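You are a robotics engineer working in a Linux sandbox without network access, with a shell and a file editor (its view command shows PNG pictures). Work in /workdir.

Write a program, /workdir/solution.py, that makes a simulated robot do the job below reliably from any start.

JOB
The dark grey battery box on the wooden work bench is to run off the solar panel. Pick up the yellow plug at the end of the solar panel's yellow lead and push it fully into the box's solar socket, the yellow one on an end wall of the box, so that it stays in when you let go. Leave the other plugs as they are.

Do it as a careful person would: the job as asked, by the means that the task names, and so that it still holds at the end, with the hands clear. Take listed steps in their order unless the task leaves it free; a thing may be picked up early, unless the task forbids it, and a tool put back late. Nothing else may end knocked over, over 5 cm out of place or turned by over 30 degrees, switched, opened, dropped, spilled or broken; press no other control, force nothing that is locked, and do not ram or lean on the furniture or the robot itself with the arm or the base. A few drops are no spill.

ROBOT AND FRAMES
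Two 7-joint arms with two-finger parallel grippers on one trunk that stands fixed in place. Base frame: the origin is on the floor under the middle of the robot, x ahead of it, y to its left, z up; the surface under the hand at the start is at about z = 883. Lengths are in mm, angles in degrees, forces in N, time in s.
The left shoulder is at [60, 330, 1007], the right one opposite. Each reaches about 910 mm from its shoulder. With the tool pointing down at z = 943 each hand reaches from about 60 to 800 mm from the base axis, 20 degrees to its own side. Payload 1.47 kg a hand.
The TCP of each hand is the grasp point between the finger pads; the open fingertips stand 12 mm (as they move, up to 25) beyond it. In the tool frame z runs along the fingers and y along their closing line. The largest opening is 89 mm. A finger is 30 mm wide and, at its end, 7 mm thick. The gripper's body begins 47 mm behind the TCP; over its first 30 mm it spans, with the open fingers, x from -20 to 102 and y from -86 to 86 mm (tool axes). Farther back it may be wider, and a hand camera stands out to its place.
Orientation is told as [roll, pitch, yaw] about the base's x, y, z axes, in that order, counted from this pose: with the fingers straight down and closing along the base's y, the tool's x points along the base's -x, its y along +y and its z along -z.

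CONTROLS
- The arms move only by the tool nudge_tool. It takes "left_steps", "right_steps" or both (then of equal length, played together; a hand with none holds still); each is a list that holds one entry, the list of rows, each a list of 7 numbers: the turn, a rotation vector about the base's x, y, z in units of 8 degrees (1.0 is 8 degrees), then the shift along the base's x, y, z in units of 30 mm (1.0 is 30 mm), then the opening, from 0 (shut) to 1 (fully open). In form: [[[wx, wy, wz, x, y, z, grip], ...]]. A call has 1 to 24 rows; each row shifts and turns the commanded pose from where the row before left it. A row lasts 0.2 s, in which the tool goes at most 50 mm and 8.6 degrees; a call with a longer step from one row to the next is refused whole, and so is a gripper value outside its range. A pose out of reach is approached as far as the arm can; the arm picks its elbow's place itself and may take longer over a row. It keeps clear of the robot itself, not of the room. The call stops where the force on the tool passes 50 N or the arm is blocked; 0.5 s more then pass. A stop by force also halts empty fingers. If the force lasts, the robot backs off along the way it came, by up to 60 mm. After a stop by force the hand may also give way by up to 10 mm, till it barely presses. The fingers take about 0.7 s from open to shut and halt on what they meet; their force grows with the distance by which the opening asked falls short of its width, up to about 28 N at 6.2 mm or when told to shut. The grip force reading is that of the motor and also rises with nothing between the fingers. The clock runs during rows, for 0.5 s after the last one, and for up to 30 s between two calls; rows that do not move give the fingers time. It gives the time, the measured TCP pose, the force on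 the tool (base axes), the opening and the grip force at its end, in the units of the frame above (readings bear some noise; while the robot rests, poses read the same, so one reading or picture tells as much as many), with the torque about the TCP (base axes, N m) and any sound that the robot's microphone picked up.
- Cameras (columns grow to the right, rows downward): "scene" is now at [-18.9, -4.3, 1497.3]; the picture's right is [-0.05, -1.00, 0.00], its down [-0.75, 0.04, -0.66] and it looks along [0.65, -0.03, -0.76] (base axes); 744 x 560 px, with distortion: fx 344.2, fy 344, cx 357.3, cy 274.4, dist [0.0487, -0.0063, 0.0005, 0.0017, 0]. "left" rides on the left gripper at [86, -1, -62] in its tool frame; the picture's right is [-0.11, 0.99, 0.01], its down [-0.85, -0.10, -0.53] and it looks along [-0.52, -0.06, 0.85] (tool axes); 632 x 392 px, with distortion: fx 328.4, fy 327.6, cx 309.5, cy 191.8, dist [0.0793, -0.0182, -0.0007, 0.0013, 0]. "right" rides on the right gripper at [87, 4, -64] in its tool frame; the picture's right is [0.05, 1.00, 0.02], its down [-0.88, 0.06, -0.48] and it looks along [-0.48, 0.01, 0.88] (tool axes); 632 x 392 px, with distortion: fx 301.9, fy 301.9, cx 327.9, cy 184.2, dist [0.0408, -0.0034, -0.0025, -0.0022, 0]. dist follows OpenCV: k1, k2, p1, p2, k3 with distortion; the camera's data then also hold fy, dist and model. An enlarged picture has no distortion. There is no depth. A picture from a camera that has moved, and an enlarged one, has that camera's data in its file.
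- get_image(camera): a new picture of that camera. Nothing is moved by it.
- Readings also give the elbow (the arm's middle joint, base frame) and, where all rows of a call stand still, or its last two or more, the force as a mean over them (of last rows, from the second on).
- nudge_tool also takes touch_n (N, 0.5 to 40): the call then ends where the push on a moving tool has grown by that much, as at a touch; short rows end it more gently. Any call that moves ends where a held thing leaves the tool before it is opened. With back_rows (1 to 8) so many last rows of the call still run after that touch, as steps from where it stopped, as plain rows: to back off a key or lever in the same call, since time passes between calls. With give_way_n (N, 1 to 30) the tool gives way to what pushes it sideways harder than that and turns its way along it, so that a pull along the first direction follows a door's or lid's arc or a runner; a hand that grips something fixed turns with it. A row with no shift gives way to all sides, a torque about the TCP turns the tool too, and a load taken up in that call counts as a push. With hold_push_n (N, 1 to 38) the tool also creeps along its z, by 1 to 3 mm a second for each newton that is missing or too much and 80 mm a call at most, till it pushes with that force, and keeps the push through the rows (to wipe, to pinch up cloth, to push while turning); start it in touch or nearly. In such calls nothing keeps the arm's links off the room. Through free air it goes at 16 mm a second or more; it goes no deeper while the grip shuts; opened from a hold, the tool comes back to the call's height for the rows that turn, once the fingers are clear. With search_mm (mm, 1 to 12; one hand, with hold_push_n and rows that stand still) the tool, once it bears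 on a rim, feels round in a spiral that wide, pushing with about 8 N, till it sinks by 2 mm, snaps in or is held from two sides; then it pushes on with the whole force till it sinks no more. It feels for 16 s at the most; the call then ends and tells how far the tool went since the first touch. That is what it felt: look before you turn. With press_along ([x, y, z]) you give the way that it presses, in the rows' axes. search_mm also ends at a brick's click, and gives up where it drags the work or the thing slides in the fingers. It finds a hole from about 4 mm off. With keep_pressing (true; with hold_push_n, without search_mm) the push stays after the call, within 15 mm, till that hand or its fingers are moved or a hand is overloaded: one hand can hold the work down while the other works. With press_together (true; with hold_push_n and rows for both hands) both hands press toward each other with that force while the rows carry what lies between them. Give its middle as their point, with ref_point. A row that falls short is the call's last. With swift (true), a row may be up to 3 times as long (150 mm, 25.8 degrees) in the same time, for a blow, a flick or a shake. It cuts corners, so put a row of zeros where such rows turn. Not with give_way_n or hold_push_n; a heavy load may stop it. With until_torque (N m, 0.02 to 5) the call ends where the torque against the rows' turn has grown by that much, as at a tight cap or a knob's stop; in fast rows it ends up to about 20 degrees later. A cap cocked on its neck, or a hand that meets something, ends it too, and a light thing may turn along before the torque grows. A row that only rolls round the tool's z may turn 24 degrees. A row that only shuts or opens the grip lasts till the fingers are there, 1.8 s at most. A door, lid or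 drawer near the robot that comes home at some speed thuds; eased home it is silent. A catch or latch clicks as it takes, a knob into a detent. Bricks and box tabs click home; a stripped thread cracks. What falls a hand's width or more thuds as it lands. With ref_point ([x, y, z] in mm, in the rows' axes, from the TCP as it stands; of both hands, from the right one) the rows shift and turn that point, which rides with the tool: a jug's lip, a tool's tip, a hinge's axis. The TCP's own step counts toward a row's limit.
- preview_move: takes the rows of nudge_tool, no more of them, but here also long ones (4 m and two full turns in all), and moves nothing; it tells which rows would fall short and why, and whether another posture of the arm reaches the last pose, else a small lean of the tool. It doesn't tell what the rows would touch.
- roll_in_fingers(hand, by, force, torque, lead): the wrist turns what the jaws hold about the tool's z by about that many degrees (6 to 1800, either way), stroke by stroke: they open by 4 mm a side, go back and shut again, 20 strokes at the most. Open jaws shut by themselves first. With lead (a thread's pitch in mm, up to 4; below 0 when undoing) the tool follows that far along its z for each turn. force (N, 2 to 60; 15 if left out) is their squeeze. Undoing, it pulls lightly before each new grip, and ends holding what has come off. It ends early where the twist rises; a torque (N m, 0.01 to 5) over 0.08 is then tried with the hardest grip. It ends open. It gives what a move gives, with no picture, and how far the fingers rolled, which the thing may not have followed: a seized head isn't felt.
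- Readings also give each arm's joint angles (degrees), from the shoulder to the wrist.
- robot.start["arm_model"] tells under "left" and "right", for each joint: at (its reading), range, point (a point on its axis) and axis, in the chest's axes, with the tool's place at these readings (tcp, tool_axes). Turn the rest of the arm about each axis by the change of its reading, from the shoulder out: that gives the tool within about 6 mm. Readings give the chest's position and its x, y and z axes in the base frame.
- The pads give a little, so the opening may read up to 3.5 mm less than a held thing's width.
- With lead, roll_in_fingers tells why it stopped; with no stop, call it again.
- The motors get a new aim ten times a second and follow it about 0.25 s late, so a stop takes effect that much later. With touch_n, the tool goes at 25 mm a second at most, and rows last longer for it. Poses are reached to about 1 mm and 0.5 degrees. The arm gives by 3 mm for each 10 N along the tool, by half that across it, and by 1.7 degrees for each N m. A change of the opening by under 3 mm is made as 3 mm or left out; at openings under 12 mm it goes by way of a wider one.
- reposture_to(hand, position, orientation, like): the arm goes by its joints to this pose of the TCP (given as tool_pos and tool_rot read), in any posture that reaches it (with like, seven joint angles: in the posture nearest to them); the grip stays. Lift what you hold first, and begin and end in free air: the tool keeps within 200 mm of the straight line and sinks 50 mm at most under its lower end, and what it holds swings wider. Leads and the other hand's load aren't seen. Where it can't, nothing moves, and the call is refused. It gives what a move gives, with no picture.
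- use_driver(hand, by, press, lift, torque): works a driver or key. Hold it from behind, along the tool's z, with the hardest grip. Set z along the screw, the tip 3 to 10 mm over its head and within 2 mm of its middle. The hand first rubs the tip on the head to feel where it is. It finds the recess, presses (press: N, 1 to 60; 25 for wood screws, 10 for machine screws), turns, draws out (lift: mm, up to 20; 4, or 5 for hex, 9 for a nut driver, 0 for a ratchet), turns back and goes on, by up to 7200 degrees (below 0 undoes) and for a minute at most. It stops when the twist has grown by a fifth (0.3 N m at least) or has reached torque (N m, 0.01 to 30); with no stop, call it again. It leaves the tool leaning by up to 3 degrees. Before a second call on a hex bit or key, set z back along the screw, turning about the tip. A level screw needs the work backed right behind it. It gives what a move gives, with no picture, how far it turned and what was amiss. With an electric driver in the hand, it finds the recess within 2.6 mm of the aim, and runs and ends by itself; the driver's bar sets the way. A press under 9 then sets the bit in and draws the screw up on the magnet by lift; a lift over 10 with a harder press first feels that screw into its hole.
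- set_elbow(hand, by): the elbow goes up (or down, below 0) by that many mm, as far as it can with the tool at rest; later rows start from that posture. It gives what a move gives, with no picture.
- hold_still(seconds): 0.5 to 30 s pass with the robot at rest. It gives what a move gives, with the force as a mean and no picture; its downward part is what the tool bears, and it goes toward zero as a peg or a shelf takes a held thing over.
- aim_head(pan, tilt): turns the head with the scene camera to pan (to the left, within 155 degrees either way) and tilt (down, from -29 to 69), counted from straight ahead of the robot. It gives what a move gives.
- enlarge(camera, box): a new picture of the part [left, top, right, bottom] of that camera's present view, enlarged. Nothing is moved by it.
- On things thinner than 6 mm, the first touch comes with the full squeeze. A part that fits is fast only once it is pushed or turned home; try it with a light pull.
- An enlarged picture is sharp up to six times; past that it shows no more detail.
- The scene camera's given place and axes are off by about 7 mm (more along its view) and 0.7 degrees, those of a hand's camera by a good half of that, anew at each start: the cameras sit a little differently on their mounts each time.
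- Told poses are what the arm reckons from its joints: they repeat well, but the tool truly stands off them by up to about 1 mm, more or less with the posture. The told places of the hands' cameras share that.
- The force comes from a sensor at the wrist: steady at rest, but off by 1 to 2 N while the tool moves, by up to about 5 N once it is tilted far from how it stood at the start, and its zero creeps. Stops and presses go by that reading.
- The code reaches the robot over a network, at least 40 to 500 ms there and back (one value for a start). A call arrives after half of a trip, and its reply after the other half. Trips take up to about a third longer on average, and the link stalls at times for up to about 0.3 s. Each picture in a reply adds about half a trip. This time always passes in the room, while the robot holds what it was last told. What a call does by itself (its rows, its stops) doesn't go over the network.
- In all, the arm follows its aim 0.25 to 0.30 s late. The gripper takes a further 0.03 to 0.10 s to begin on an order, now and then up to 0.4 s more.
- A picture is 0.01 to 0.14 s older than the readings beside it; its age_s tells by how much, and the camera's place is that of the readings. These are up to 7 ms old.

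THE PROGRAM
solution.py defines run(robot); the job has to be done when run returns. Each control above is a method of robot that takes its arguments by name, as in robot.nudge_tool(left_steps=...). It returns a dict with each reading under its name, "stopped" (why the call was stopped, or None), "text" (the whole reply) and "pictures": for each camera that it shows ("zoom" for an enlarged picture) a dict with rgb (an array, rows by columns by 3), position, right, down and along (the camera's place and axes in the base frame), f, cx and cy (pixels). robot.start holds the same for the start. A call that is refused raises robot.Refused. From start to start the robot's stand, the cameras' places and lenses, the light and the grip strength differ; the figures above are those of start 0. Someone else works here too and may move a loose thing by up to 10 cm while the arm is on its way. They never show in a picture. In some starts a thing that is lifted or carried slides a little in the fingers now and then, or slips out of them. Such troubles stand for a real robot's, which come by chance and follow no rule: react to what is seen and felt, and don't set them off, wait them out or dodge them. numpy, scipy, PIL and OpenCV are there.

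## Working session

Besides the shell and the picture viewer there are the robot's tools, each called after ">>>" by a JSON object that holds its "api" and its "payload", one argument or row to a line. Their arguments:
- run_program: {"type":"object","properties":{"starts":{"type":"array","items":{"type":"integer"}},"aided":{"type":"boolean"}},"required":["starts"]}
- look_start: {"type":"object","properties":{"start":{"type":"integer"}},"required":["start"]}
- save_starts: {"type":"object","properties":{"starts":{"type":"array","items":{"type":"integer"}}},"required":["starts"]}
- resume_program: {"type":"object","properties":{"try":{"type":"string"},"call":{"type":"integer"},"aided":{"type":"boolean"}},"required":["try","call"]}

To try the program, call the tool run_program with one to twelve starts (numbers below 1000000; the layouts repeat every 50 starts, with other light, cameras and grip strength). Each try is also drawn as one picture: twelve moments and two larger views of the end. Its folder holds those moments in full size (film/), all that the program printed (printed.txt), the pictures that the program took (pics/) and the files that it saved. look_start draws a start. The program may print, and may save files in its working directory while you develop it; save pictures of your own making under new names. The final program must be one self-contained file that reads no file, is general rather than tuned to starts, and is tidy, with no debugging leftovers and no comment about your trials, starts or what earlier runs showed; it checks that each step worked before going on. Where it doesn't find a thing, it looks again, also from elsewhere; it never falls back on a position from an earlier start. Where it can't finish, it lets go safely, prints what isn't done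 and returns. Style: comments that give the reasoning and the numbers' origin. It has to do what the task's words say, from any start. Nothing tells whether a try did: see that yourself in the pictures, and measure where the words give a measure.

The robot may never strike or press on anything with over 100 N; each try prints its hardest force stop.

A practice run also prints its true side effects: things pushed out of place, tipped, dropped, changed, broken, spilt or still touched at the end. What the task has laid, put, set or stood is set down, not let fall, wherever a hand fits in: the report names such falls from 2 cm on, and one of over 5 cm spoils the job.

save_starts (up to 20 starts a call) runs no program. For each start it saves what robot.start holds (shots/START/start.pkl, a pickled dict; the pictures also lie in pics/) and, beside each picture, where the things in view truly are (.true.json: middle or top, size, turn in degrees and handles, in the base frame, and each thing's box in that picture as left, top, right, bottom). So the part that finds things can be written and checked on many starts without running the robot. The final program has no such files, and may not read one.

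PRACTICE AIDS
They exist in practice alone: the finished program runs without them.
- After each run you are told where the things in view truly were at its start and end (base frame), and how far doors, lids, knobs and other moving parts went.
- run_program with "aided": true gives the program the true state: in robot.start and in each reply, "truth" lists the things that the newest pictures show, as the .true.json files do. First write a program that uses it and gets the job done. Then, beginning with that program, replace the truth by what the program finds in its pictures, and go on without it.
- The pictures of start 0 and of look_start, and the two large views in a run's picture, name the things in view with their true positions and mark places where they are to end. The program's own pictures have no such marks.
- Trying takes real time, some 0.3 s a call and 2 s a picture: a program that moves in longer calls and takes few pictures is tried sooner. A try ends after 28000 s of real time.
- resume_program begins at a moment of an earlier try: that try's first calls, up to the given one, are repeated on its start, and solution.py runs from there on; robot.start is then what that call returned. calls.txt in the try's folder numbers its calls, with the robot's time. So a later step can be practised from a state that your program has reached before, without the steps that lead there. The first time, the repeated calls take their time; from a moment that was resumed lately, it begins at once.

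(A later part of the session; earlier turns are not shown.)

```bash
cd /workdir && sed -n 420,1018p main.py
```

```text
        if abs(self.read("joint angles")[2]) > 10:
            self.link.do("set_elbow", hand=self.name, by=200)

    def retrace(self, keep=0):
        """Go back the way the hand came, till so many poses are left of it."""
        while len(self.trail) > keep:
            self.step_back()

    def step_back(self, **options):
        self.move(*self.trail[-1], **options)
        self.trail.pop()
        self.raise_elbow()

    def settle(self, pos, rot=None, within=0.6):
        """Move, then take up the 1 mm by which the arm may miss."""
        self.move(pos, rot, step=15)
        for _ in range(5):
            if abs(pos - self.pos).max() < within:
                return
            self.nudge(0.7 * (pos - self.pos))
        if np.linalg.norm(pos - self.pos) > 2.5:
            raise Setback(f"the {self.name} hand does not get to its place")

    def feel(self, shift, force, step=1.5):
        """Creep on until something is touched. Tells whether it was."""
        return bool(self.nudge(shift, rows=int(np.linalg.norm(shift) / step) + 1, touch_n=force))

    def tare(self):
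        """Note the sensor's zero, which changes with the hand's tilt."""
        self.nudge(rows=3)
        self.unloaded = self.read("mean force")

    def grip(self, opening):
        self.asked_opening = opening
        self.nudge()

    def look(self, point, half_width):
        """An enlarged picture that shows so many mm to either side of a point."""
        seen = self.camera_axes @ ((point - self.pos) @ self.rot - self.camera_place - self.camera_error)
        slope = seen[:2] / seen[2]
        stretch = 1 + self.lens["dist"][0] * slope @ slope
        middle = self.lens["f"] * slope * stretch + [self.lens["cx"], self.lens["cy"]]
        return self.link.enlarge(self.name, middle, half_width * self.lens["f"] / seen[2],
                                 self.rot @ self.camera_error)

    def calibrate(self):
        """The camera's told place is off by several mm, and the hole forgives only
        one. Where the hand's own fingers appear tells where the camera really is."""
        middle = np.array([8, 0, 16.0])
        guess = self.pos + self.rot @ middle
        view = self.look(guess, 46)
        outline = (finger_outline(self.read("opening")) - middle) @ self.rot.T
        score, place, _ = fit(view, lambda yaw, eye: outline, guess, 13, 26)
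        if score > 0.8:
            self.camera_error += (guess - place) @ self.rot
        return score > 0.8


# ----------------------------------------------------------------- the job

class Job:
    def __init__(self, robot):
        self.link = Link(robot)
        self.left, self.right = Hand(self.link, "left"), Hand(self.link, "right")
        self.ready = False
        self.socket = self.box = None   # middle of the socket's face; the box's axes
        self.scene_error = np.zeros(3)
        self.tip = self.lean = None     # of the held plug, in the left tool's axes
        self.over_bench = 0             # length of the left trail above the grasp
        self.beside_box = 0             # and its length before the socket
        self.pressing = False           # the right hand bears on the lid
        self.in_socket = False          # the plug is in far enough to stay by itself
        self.push_limit = MAX_PUSH      # lowered once the plug has snapped in
        self.hemmed_in = 0              # times the fingers did not get down beside it

    @property
    def out(self):
        return self.box[:, 1]

    @property
    def bench(self):
        return self.socket[2] - SOCKET_HEIGHT

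    # ---- getting ready and getting clear

    def get_ready(self):
        """Calibrate each camera with the hand tipped back, so that bare bench is
        behind its fingers, then park the hands out of the head's sight."""
        for hand, side, park in ((self.right, -1, (np.array([330, -330, 1200]), attitude(0))),
                                 (self.left, 1, (np.array([330, 280, 1150]), attitude(20)))):
            for y, lean in ((170, -22), (230, -30), (130, -10)):
                hand.move(np.array([330, side * y, 1150]), attitude(0, lean))
                if hand.calibrate():
                    break
            else:
                raise Setback(f"the {hand.name} camera does not show the fingers")
            hand.move(*park)
            hand.raise_elbow()
        self.ready = True

    def lift_off_box(self):
        """Under the push the arm's aim lies some 35 mm inside the lid, so the hand
        only rises once that has been taken back."""
        if self.pressing:
            self.right.nudge(85 * Z, rows=8)
            self.pressing = False

    def get_clear(self):
        """Take both hands back to their parking places the way they came. A plug
        still in the fingers is set down where it was picked up."""
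        if self.left.holding and self.in_socket:
            self.let_go()
        if self.left.holding:
            self.left.retrace(keep=self.over_bench)
            self.set_down()
        self.left.asked_opening = NARROW
        self.left.retrace()
        self.lift_off_box()
        self.right.retrace()

    def set_down(self):
        hand = self.left
        above = hand.pos
        hand.move(np.append(above[:2], self.bench + FINGERTIP + 14), step=15)
        hand.feel(-20 * Z, 3)
        hand.grip(NARROW)
        hand.move(np.append(above[:2], self.bench + FINGERTIP + HOVER))

    # ---- finding the socket

    def survey(self, pan=0, tilt=42):
        """The head's view of the work; the tilt aims 660 mm ahead on the bench."""
        self.link.do("aim_head", pan=pan, tilt=tilt)
        lens = self.link.robot.start["pictures"]["scene"]
        return self.link.enlarge("scene", np.array([lens["cx"], lens["cy"]]), 0.46 * lens["f"],
                                 self.scene_error)

    @staticmethod
    def sight_socket(hand, guess, out, depth):
        """The socket's face and axis as a hand's camera sees them, or None. Its
        white and black neighbours have the same shape, so the colour must suit too."""
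        view = hand.look(guess - 5 * out, 36)
        score, face, axis = fit_round(view, SOCKET, guess, out, 7, depth, span(18, 3))
        if score > 0.6 and view.yellowness(face - np.outer([3, 5, 7], axis) + 8 * Z)[0] > YELLOW:
            return face, axis
        return None

    def search_socket(self, hand, guess, out, depth):
        """The same from a guess that may be a hand's width off."""
        for blob in socket_blobs(hand.look(guess, 130), guess[2])[:3]:
            found = self.sight_socket(hand, blob + 5 * out, out, depth)
            if found:
                return found
        return None

    def take_socket(self, face, out):
        self.socket, self.box = face, turn(Z, heading(out) - 90)

    def find_socket(self):
        for pan, tilt in ((0, 42), (-18, 38), (18, 38)):
            view = self.survey(pan, tilt)
            for blob in socket_blobs(view, ROUGH_BENCH + SOCKET_HEIGHT)[:3]:
                if np.linalg.norm(blob - LEFT_SHOULDER) > 1020:     # far out of reach
                    continue
                # From over the open bench, aslant, so that face and flank both show.
                for stand in ([-110, 130, 110], [-90, 90, 130]):
                    self.left.travel(blob + stand, attitude(0, 25))
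                    found = self.search_socket(self.left, blob, Y, 45)
                    self.left.retrace()
                    if found:
                        self.take_socket(*found)
                        # The head's camera is off by a cm or two; now it is known how far.
                        middle = self.socket - 5 * self.out
                        self.scene_error += middle - view.at_height(view.project(blob), middle[2])
                        return
        raise Setback("the yellow socket is not to be seen")

    # ---- picking the plug up

    def bench_views(self):
        """The head's views of the bench, then the left hand's from higher up."""
        yield self.survey()
        yield self.survey(14, 46)
        yield self.survey(-12, 38)
        for stand in ([-230, 150, 190], [-130, 70, 190]):
            self.left.travel(self.socket + stand, attitude(5, 10))
            view = self.left.look(self.left.pos - 250 * Z, 400)
            self.left.retrace()
            yield view

    def find_plug(self):
        for view in self.bench_views():
            bench = BenchMap(view, self.bench)
            found = bench.find_plug(view.at_height(view.project(self.socket), bench.z))
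            if found:
                return (bench, *found)
        raise Setback("the yellow plug is not to be seen")

    def open_ground(self, place, margin=0):
        """Whether the left hand gets there from above, at any yaw, without its
        body or camera (up to 115 mm out) meeting the box."""
        local = ((place - self.socket) @ self.box)[:2]
        from_box = np.linalg.norm(local - np.clip(local, *BOX_FOOTPRINT))
        from_shoulder = np.linalg.norm((place - LEFT_SHOULDER)[:2])
        return from_box > 120 + margin and 330 < from_shoulder < REACH - margin

    @staticmethod
    def wrist_yaw(place, yaw):
        """A tool yaw as seen from the shoulder. The last joint's stop lies at 0,
        and it has to be cleared on the same side as at the socket."""
        return (yaw - heading(place - LEFT_SHOULDER)) % 360

    def hover(self, pos, yaw, lean):
        """From the parking place to above a grasp, turning away from the stop."""
        here = heading(-self.left.rot[:, 0])
        there = heading(pos - LEFT_SHOULDER) + self.wrist_yaw(pos, yaw)
        if abs(there - here) > 120:
            self.left.travel((self.left.pos + pos) / 2, attitude((here + there) / 2))
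        self.left.travel(pos, attitude(yaw, lean))
        self.over_bench = len(self.left.trail)
        self.left.trail.append((self.left.pos, self.left.rot))

    def sight_plug(self, tip, axis, within, yaws):
        view = self.left.look(tip - PLUG_LENGTH / 2 * axis, 40 + 1.8 * within)
        score, tip, axis = fit_round(view, PLUG, tip, axis, within, 6, yaws)
        if score < 0.55 or view.yellowness(tip - np.outer(range(12, 44, 3), axis))[0] < YELLOW:
            raise Setback("the plug is no longer where it was seen")
        # The bench's height tells the distance better than the plug's size does.
        half = PLUG_LENGTH / 2 * axis
        return view.at_height(view.project(tip - half), self.bench + PLUG_RADIUS) + half, axis

    def sight_lead(self, place, along):
        view = self.left.look(place, 60)
        strips = place + span(14, 0.5)[:, None, None] * np.cross(Z, along) + span(6, 2)[:, None] * along
        yellower = view.yellowness(strips)
        yellower -= np.median(yellower)
        if yellower.max() < 0.1:
            raise Setback("the lead is no longer where it was seen")
        return strips[yellower > 0.7 * yellower.max()].mean((0, 1))

    def close_on(self, pos, rot, widths):
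        """Set the fingertips on the bench and shut them on something this wide."""
        hand = self.left
        hand.settle(pos + 9 * Z, rot)
        if not hand.feel(-15 * Z, 3, step=1):
            raise Setback("the fingers do not feel the bench")
        if hand.pos[2] < pos[2] + 3.5:          # else they stand on a lead, 4 to 5 mm thick
            hand.grip(0)
            if widths[0] < hand.read("opening") < widths[1]:
                self.hemmed_in = 0
                return
            hand.grip(NARROW)
        self.hemmed_in += 1
        raise Setback("the fingers did not get a proper hold")

    @staticmethod
    def grasp_pose(tip, axis):
        """The plug points away from the camera and its front stands out of the
        pads. The lower, rear corner of the pads is on the bench."""
        rot = attitude(heading(axis), LEAN)
        pos = tip - (BARREL + PROUD) * axis - rot @ [-PAD_HALF_WIDTH, 0, FINGERTIP]
        pos[2] = tip[2] - PLUG_RADIUS - (rot @ [PAD_HALF_WIDTH, 0, FINGERTIP])[2]
        return pos, rot

    def grasp_plug(self, tip, axis):
        hand = self.left
        self.hover(self.grasp_pose(tip, axis)[0] + HOVER * Z, heading(axis), LEAN)
        tip, axis = self.sight_plug(tip, axis, 14, span(12, 3))
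        pos, rot = self.grasp_pose(tip, axis)
        hand.move(pos + 22 * Z, rot, step=20)
        tip, axis = self.sight_plug(tip, axis, 4, span(3, 3))
        self.close_on(*self.grasp_pose(tip, axis), ON_BODY)
        self.tip = (tip - hand.pos) @ hand.rot * [1, 0, 1]      # the pads centre it
        self.lean = LEAN

    def free_spot(self, bench, middle, yaw):
        """The nearest place and yaw at which the plug could be picked up well."""
        room = ndimage.distance_transform_edt(bench.clutter < 0.5)
        spots = []
        for offset in grid(span(300, 15), span(300, 15), [0]):
            place = middle + offset
            if not self.open_ground(place, margin=40):
                continue
            for wrist in (45, 70, 95, 120):
                way = heading(place - LEFT_SHOULDER) + wrist
                swing = np.clip((way - yaw + 180) % 360 - 180, -150, 150)
                patch = place + grid(span(28, 4), span(20, 4), [0]) @ turn(Z, way).T
                # A mm less room round the patch weighs as much as 20 mm more way.
                cost = (np.linalg.norm(offset) + abs(swing) - 20 * min(bench.read(room, patch).min(), 15)
                        + 500 * bench.read(bench.yellow, patch).mean())
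                spots.append((cost, place, swing))
        return min(spots, key=lambda spot: spot[0])[1:]

    def shift_plug(self, bench, tip, axis):
        """Lay the plug where it can be picked up, when it points the wrong way for
        the wrist, lies against another lead or is out of reach. It is taken by
        its body or else by the nearest free piece of its lead."""
        hand = self.left
        holds = [(length, place, along) for length, place, along in bench.holds(tip, axis)
                 if self.open_ground(place) and bench.pads_fit(place, along)]
        if not holds:
            raise Setback("neither the plug nor its lead can be got at")
        length, place, along = holds[3 * self.hemmed_in % len(holds)]    # elsewhere after a miss
        by_body = length < PLUG_LENGTH
        ahead = (length - PLUG_LENGTH / 2) * along
        spot, swing = self.free_spot(bench, place + ahead, heading(along))
        target = spot - turn(Z, swing) @ ahead
        while not self.open_ground(target):
            target = target + 0.2 * (spot - target)
        # The pads work either way round: take the way that suits the wrist.
        yaw = min((heading(along), heading(along) + 180),
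                  key=lambda yaw: abs(self.wrist_yaw(place, yaw) + swing / 2 - 170))
        down = self.bench + FINGERTIP
        self.hover(np.append(place[:2], down + HOVER), yaw, 0)
        if by_body:
            tip, true_axis = self.sight_plug(tip, axis, 14, span(12, 3))
            place, yaw = tip - length * true_axis, yaw + heading(true_axis) - heading(axis)
        else:
            place = self.sight_lead(place, along)
        self.close_on(np.append(place[:2], down), attitude(yaw), ON_BODY if by_body else ON_LEAD)
        # High enough for what trails behind to ride over the other leads.
        height = down + np.clip(0.5 * length, 15, HOVER)
        hand.move(np.append(place[:2], height), step=15)
        hand.move(np.append(target[:2], height), attitude(yaw + swing), step=15)
        self.set_down()
        hand.retrace()

    def pick_up(self):
        for _ in range(5):
            bench, tip, axis = self.find_plug()
            place = self.grasp_pose(tip, axis)[0]
            if (not self.hemmed_in and self.open_ground(place) and bench.pads_fit(place, axis)
                    and 18 < self.wrist_yaw(place, heading(axis)) < 190):
                self.grasp_plug(tip, axis)
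                return
            print("Laying the plug where it can be picked up.")
            self.shift_plug(bench, tip, axis)
        raise Setback("the plug does not come to lie free")

    # ---- holding the box

    def hold_box(self):
        """Press on the lid with a corner of the shut fingers. The hand is rolled so
        that its camera hangs over the socket and its body stays out of the way."""
        hand = self.right
        rot = attitude(10, 45) @ turn(Z, 130)
        corner = rot @ [-PAD_HALF_WIDTH, -7, FINGERTIP]
        hand.asked_opening = 0
        hand.travel(np.array([430, -300, 1200]), attitude(-70))
        hand.travel(self.socket + self.box @ LID_SPOT - corner + [-60, 0, 70], rot)
        found = (self.sight_socket(hand, self.socket, self.out, 4)
                 or self.search_socket(hand, self.socket, self.out, 4))
        if not found:
            self.box = None
            raise Setback("the box is no longer where it was seen")
        self.take_socket(np.append(found[0][:2], self.socket[2]), found[1])
        contact = self.socket + self.box @ LID_SPOT - corner
        hand.travel(contact + 15 * Z, rot)
        self.pressing = True
        if not hand.feel(-28 * Z, 4, step=3):
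            raise Setback("the right hand does not feel the lid")
        # The loaded arm creeps forward; pressing a little backward evens that out.
        # Pressing a little toward the plug braces the box against the push.
        hand.nudge(rows=6, hold_push_n=HOLD_FORCE, press_along=[-0.1, 0.15, -1], keep_pressing=True)
        if hand.read("contact_force")[2] < 0.6 * HOLD_FORCE:
            raise Setback("the right hand does not bear on the lid")

    # ---- plugging in

    def plug_pose(self, offset, rot=None):
        """The left tool's pose that puts the plug's tip at an offset from the hole,
        in the box's axes. Unless told otherwise, the plug is in line with the hole
        and the hand lies over by 80 degrees, which keeps its wrist off the bench."""
        if rot is None:
            rot = self.box @ turn(Y, -80) @ attitude(-90, self.lean)
        return self.socket + self.box @ offset - rot @ self.tip, rot

    def tip_offset(self):
        return (self.left.pos + self.left.rot @ self.tip - self.socket) @ self.box

    def carry(self):
        """First tip the hand forward, then roll it over, still turned a little to
        the left: so the wrist never straightens, where the arm would swing about."""
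        hand = self.left
        hand.step_back(step=20)
        lying = self.plug_pose(np.zeros(3))[1]
        for offset, rot in (([-160, 130, 50], attitude(20, 35)),
                            ([-110, 92, 50], turn(Z, 25) @ lying @ turn(Z, -40)),
                            ([-10, 42, 45], lying)):
            self.check_hold()
            hand.travel(*self.plug_pose(offset, rot))
        self.beside_box = len(hand.trail)

    def check_hold(self):
        if self.left.read("opening") < ON_BODY[0]:
            raise Setback("the plug has slipped out")

    def sight_held_plug(self, behind, above):
        """Measure how the plug sits now, as it may slide and pivot between the pads.
        Each camera alone leaves this open, so one pose has to suit both."""
        pos, rot = self.left.pos, self.left.rot

        def scorer(tip, lean):
            front, axis = pos + rot @ tip, rot @ turn(Y, lean) @ -X
            whole = round_outline(PLUG, axis, behind.eye - front)
            nose = round_outline(PLUG, axis, above.eye - front, step=0.4)
            nose = nose[nose[:, 0] @ axis > -BARREL - 3.5]      # the pad hides the rest
            collar = grid([-BARREL - 1, -BARREL - 2], span(4.5, 1.5)) @ [axis, np.cross(Z, axis)]

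            def score(shifts, sigma, pivot=0):
                places = front + np.atleast_2d(shifts) @ rot.T
                twist = turn(rot[:, 1], pivot).T
                colour = np.clip(above.yellowness(places[:, None] + collar) - 0.3, 0, 0.2)
                return (behind.match(whole @ twist, places, sigma) + above.match(nose @ twist, places, sigma)
                        + (sigma == COARSE) * 2.5 * colour)
            return score

        shifts = grid(span(8, 0.5), [0], span(8, 0.5))
        found = []
        for lean in self.lean + span(15, 2.5):
            scores = scorer(self.tip, lean)(shifts, COARSE)
            found.append((scores.max(), self.tip + shifts[scores.argmax()], lean))
        quality, tip, lean = max(found, key=lambda entry: entry[0])
        for sigma in (COARSE, FINE):
            score = scorer(tip, lean)
            quality, x = climb(lambda x: score(0.25 * x[:3], sigma, x[3])[0], 4)
            tip, lean = tip + 0.25 * x[:3], lean + x[3]
        # Leaning less, the hand would meet the wall; more, the wrist straightens.
        if quality < 0.8 or not -2 < lean < 18 or tip[2] > FINGERTIP + 6:
            raise Setback("the plug has slid too far in the fingers")
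        self.tip, self.lean = tip, lean

    def take_aim(self):
        """Measure hole and plug in the same pictures, so that what errors the cameras
        still have drop out. From 12 mm off the ring shows between the fingers."""
        hand = self.left
        # The ring lies near the picture's lower edge; the later stands bring it up.
        for stand, enough in (([0, 12, 0], 1.1), ([-3, 12, 0], 0.9), ([-3, 9, 0], 0.6)):
            hand.move(*self.plug_pose(stand), step=12)
            self.check_hold()
            behind = hand.look(hand.pos + hand.rot @ [-12, 0, 22], 48)
            above = self.right.look(self.socket + 10 * self.out, 46)
            ring_score, ring, _ = fit_round(behind, RING, self.socket, self.out, 7, 8)
            score, face, out = fit_round(above, SOCKET, self.socket, self.out, 8, 8, span(3, 1.5))
            if ring_score > enough and score > 0.6:
                break
        else:
            raise Setback("the socket does not show clearly beside the plug")
        # The hole is where the left sight line comes closest to the right one.
        sights = np.array([ring - behind.eye, above.eye - face]).T
        hole = ring + np.linalg.lstsq(sights, face - ring, rcond=None)[0][0] * sights[:, 0]
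        self.take_socket(hole, out)
        self.right.camera_error += (hole - face) @ self.right.rot
        above.eye += hole - face
        self.sight_held_plug(behind, above)

    def enter(self):
        """Push the barrel into the hole, whose mouth guides it from 1.3 mm off.
        Sliding round on the face would roll the plug out of the fingers, so a miss
        is drawn back and aimed anew, at last a little to one side or another."""
        hand = self.left
        hand.trail.append((hand.pos, hand.rot))
        for x, z in ((0, 0), (0, 0), (-1.2, 0), (0, 1.2), (0, -1.2), (1.2, 0)):
            self.take_aim()
            hand.trail.append((hand.pos, hand.rot))
            hand.settle(*self.plug_pose([x, 2, z]), within=0.4)
            hand.tare()
            hand.feel(self.box @ [-1, -9, 0], 5)
            self.push()
            if self.in_socket:
                return
            hand.step_back(step=6)
        raise Setback("the barrel does not find the hole")

    def load(self):
        return (self.left.read("contact_force") - self.left.unloaded) @ self.box

    def push(self):
        """Push in short steps until the plug snaps in, and a little more to seat it.
        The loaded arm gives way along the wall by a third of each step, which would
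        jam the barrel; so each step takes that back, gives way to side force and
        steers back into line."""
        start, hardest, snapped = self.tip_offset(), 0, False
        for _ in range(40):
            self.check_hold()
            force, offset = self.load(), self.tip_offset()
            hardest = max(hardest, force[1])
            if "snap" in str(self.link.readings.get("heard")):
                snapped, self.push_limit = True, hardest + 3
            # At 12 N the tip is over 3 mm deep in the hole; on the face it reads 1 mm.
            missed = force[1] > 12 and offset[1] > -2.2
            if missed or force[1] > self.push_limit or offset[1] < -BARREL - PROUD:
                break
            step = 0.25 * force - 0.4 * (offset - start / 2) - 0.7 * X
            step[1] = -2
            if self.left.nudge(self.box @ step):
                break
        self.ease_off()
        self.in_socket = self.in_socket or snapped or (not missed and self.resists_pull())

    def ease_off(self):
        """Take the load off the arm, so that nothing springs when the fingers open."""
        for _ in range(6):
            force = self.load()
            if abs(force).max() < 2:
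                return
            self.left.nudge(self.box @ [0.25 * force[0] + 0.2 * force[1], 0.6 * force[1], 0.25 * force[2]])

    def resists_pull(self):
        """Pull with 1.5 to 3 N, well under the 5 N that the loosest plug takes."""
        start = self.tip_offset()[1]
        for _ in range(10):
            self.left.nudge(self.box @ [0.35, 1, 0])
            if self.load()[1] < -1.5:
                self.left.nudge(self.box @ [-0.7, -2, 0])
                return True
            if self.tip_offset()[1] > start + 2.5:
                break
        return False

    def let_go(self):
        """Open, and draw the fingers off the plug along their own length. The way in
        is now taken by the plug, so the way out leads on along the wall and up."""
        hand = self.left
        hand.grip(NARROW + 2)
        off = hand.pos - 42 * hand.rot[:, 2] + 3 * self.out
        hand.trail[self.beside_box:] = [(off + self.box @ [-30, 15, 35], hand.rot)]
        hand.move(off, step=10)

    def gap_left(self):
        """How much of the barrel still shows, seen from above with the hand off."""
        view = self.right.look(self.socket + 12 * self.out, 50)
        score, face, out = fit_round(view, SOCKET[2:], self.socket, self.out, 12, 6, span(6, 2))
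        if score < 0.5:
            raise Setback("the socket does not show clearly")
        self.take_socket(np.append(face[:2], self.socket[2]), out)
        gaps = np.arange(-1, BARREL, 0.1)
        body = round_outline(PLUG[2:], -out, view.eye - face + BARREL * out)
        shifts = grid(span(0.6, 0.15), gaps - BARREL) @ [np.cross(out, Z), out]
        scores = view.match(body, face + shifts, FINE).reshape(-1, len(gaps)).max(0)
        # Shape and colour add up to 0.9 or more on a plug, to 0.5 at most on wood.
        if scores.max() + view.yellowness(face + np.outer(range(10, 30, 2), out))[0] < 0.72:
            self.in_socket, self.push_limit = False, MAX_PUSH
            raise Setback("the plug has not stayed in the socket")
        return gaps[scores.argmax()]

    def release(self):
        """Let go and look. If the plug slid back in the fingers before it was home,
        take it anew where it stands and push on."""
        hand = self.left
        for _ in range(3):
            self.let_go()
            gap = self.gap_left()
            if gap < HOME_GAP:
                return
            self.tip[0] = -PAD_HALF_WIDTH - PROUD - BARREL
            hand.settle(*self.plug_pose([0, gap - BARREL, 0]))
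            hand.grip(0)
            self.push_limit = min(self.push_limit + 3, MAX_PUSH)
            self.push()
        self.let_go()

    def attempt(self):
        """One go at the whole job. Tells whether the plug is fully home."""
        if not self.ready:
            self.get_ready()
        self.get_clear()
        if self.box is None:
            self.find_socket()
        self.pick_up()
        self.hold_box()
        self.carry()
        self.enter()
        self.release()
        self.left.retrace(keep=self.over_bench + 1)
        self.lift_off_box()
        home = self.gap_left() < HOME_GAP       # now with no hand on anything
        self.right.retrace(keep=1)
        return home


def run(robot):
    job = Job(robot)
    for _ in range(10):
        try:
            home = job.attempt()
        except Setback as setback:
            print(f"Setback: {setback}.")
            if job.in_socket:
                break
        else:
            print("Done: the yellow plug is home in the solar socket." if home else
                  "Not done: the yellow plug is in the solar socket, but not fully.")
            return
    try:
        job.get_clear()
    except Setback as setback:
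        print(f"The hands could not be taken back: {setback}.")
    print("Not done: the yellow plug is not home in the solar socket.")
```

```bash
cd /workdir && cat dev.py mk.sh sm.py ed.py show.py; ls runs | tail -30
```

```text
# ======== dev logging
import pickle, builtins, time, traceback
TXT=[];LOG=[];T={};JOB=[];KEY=[]
def r1(v,n=1): return np.round(np.array(v,float),n).tolist()
def log(*a): TXT.append(' '.join(str(x) for x in a))
def print(*a): log('##',*a);KEY.append(' '.join(str(x) for x in a)[:110])
def tsock():
    t=T['battery box solar socket'];return np.array(t['centre'])+turn(Z,t['yaw'])@[0,6,0],t['yaw']
def tstate():
    if 'solar panel plug' not in T or 'battery box solar socket' not in T: return ''
    p=T['solar panel plug'];S,by=tsock();L=JOB[0].left;P=np.array(p['centre'])
    return f"| plug {r1(P,0)} hd {p['yaw']+90} tilt {p['tilt']} inhand {r1((P-L.pos)@L.rot)} relsock {r1((P-S)@turn(Z,by))} sock {r1(S,0)} {by}"
def where(): return '/'.join(f.name for f in traceback.extract_stack()[:-2] if f.name not in('w','run','_run','do','nudge','attempt','look','enlarge') and f.filename==where.__code__.co_filename)
_do=Link.do
def do(self,control,**k):
    r=_do(self,control,**k)
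    for t in r.get('truth') or []: T[t['name']]=t
    if control=='enlarge':
        j=JOB[0];LOG.append(dict(tag=where(),cam=k['camera'],pic=r['pictures']['zoom'],L=(j.left.pos,j.left.rot),R=(j.right.pos,j.right.rot),op=(j.left.read('opening'),j.right.read('opening')),T=dict(T),
            corr=j.scene_error.copy() if k['camera']=='scene' else getattr(j,k['camera']).rot@getattr(j,k['camera']).camera_error,socket=j.socket,box=j.box,tip=j.tip,lean=j.lean,fits=[]))
        log('   PIC',len(LOG)-1,where(),k['camera'],tstate())
    elif 'left_tool_pos' in r and control!='aim_head':
        h=k.get('hand') or ('left' if 'left_steps' in k else 'right');g=lambda n:r[h+'_'+n]
        log(NC[0],where(),h[0],r['t'],g('tool_pos'),g('tool_rot'),'F',g('contact_force'),'o',g('opening'),g('finger_force'),'q',[int(x) for x in g('joint angles')],(r['stopped'] or '')[:100],r.get('heard',''))
    NC[0]+=1
    return r
NC=[1]
Link.do=do
_fit=fit
def fit(view,outline_at,*a):
    t0=time.process_time();o=_fit(view,outline_at,*a);log('     fit %.2f'%o[0],r1(o[1]),'moved',r1(o[1]-a[0]),'yaw %.1f'%o[2],'%.1fs'%(time.process_time()-t0))
    uv=view.project(outline_at(o[2],view.eye-o[1])[:,0]+o[1])
    for e in LOG[-2:]:
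        if e['pic']['f']==view.f: e['fits'].append((o[0],uv))
    return o
def wrap(name,after):
    f=getattr(Job,name)
    def w(self,*a):
        o=f(self,*a);log('  ==',name,after(self,o,a));return o
    setattr(Job,name,w)
wrap('take_socket',lambda s,o,a:(r1(s.socket),r1(heading(s.out)-90),'err',r1(s.socket-tsock()[0]) if T else ''))
wrap('find_plug',lambda s,o,a:(r1(o[1]-22.5*o[2]),r1(heading(o[2]))))
wrap('sight_plug',lambda s,o,a:(r1(o[0]-22.5*o[1]),r1(heading(o[1]))))
wrap('free_spot',lambda s,o,a:(r1(o[0]),r1(o[1])))
def held(s,o,a):
    fr,ax=s.left.pos+s.left.rot@s.tip,s.left.rot@turn(Y,s.lean)@-X
    for v,e in zip(a,LOG[-2:]): e['fits'].append((0,v.project(round_outline(PLUG,ax,v.eye-fr)[:,0]+fr)))
    return r1(s.tip),r1(s.lean),'centre rel sock',r1((fr-22.5*ax-s.socket)@s.box)
wrap('sight_held_plug',held)
wrap('tip_offset',lambda s,o,a:r1(o))
wrap('load',lambda s,o,a:(r1(o),'right',r1(s.right.read('contact_force'))))
wrap('gap_left',lambda s,o,a:(KEY.append('gap %.1f'%o),r1(o)))
wrap('resists_pull',lambda s,o,a:o)
_climb=climb
def climb(s,c):
    o=_climb(s,c)
    if 'sight_held_plug' in where(): log('     held quality %.2f'%o[0])
    return o
_init=Job.__init__
def init(s,r):
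    JOB[:]=[s];_init(s,r)
    for t in r.start.get('truth') or []: T[t['name']]=t
Job.__init__=init
_run=run
def run(robot):
    try: _run(robot)
    except Exception: log(traceback.format_exc());KEY.append(traceback.format_exc()[-500:])
    finally:
        pickle.dump(LOG,open('log.pkl','wb'));open('full.txt','w').write('\n'.join(TXT));builtins.print('\n'.join(KEY[-14:]))
cat main.py dev.py > solution.py; python -m pyflakes main.py 2>/dev/null; python -c "import solution"
import sys,glob,re
for f in sorted(glob.glob(f'runs/{sys.argv[1]}/full.txt')):
    L=open(f).read().split('\n');o=[]
    for i,l in enumerate(L):
        if 'fit ' in l[:10]: o.append(l.split()[1])
        elif 'held quality' in l and 'held quality' in L[i-1]: o.append('q'+l.split()[-1])
        elif '== sight_held' in l: o.append(re.sub(r", 'centre.*",'',l.split('plug')[1]).replace(' ',''))
        elif '== tip_offset' in l and 'enter/feel' in L[i-1]: o.append('IN'+l.split('offset')[1].replace(' ',''))
        elif '== load' in l and '== tip_offset' in L[i+1] and 'pull' not in L[i-1]: o.append('%.1f:%.0f'%(-eval(L[i+1].split('offset')[1])[1],eval(l.split('load')[1])[0][1]))
        elif l.endswith('snap'): o.append('SNAP')
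        elif '== gap_left' in l or '== resists' in l: o.append('GAP'+l.split()[-1].strip(')'))
        elif l.startswith('##'): o.append('<'+l[3:40]+'>')
    o=[x for k,x in enumerate(o) if not re.match(r'[-\d.]+:',x) or not all(re.match(r'[-\d.]+:',y) for y in o[k-1:k+2]) or x.endswith((':12',':13'))]
    print(f.split('/')[1],*o)
class Ed:
    def __enter__(e): e.s=open('main.py').read();return e
    def rep(e,a,b,new):
        assert e.s.count(a)==1,(a,e.s.count(a))
        i=e.s.index(a);j=e.s.index(b,i) if b else len(e.s);e.s=e.s[:i]+new+e.s[j:]
    def sub(e,a,new):
        assert e.s.count(a)==1,(a,e.s.count(a));e.s=e.s.replace(a,new)
    def __exit__(e,t,*a):
        if t is None: open('main.py','w').write(e.s)
import sys,cv2
from data import *
it=[]
for f in sorted(glob.glob(f'runs/{sys.argv[1]}/log.pkl')):
    for i,e in enumerate(pickle.load(open(f,'rb'))):
        if any(k==str(i) or (not k.isdigit() and k in e['tag']+':'+e['cam']) for k in sys.argv[2].split(',')):
            im=bright(e['pic']['rgb'])
            for s,uv in e['fits']:
                for u,v in uv[::2]:
                    if 0<=u<im.shape[1]-1 and 0<=v<im.shape[0]-1: im[int(v):int(v)+2,int(u):int(u)+2]=(0,255,255)
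            it.append((im,f"{f.split('/')[1]} {i} {e['tag'][-22:]} "+' '.join('%.2f'%s for s,_ in e['fits'])))
n=int(sys.argv[3]);w=min(632,1900//n);mont(it[:int(sys.argv[4]) if len(sys.argv)>4 else 99],n,w=w,h=w*392//632)
015_start5
016_start5
017_start1
017_start2
017_start4
017_start8
018_start0
018_start4
019_start1
019_start14
019_start2
019_start3
019_start5
019_start8
020_start10
020_start16
020_start19
020_start3
020_start5
020_start6
020_start7
020_start9
021_start11
021_start12
021_start13
021_start15
021_start19
021_start20
021_start21
021_start25
```

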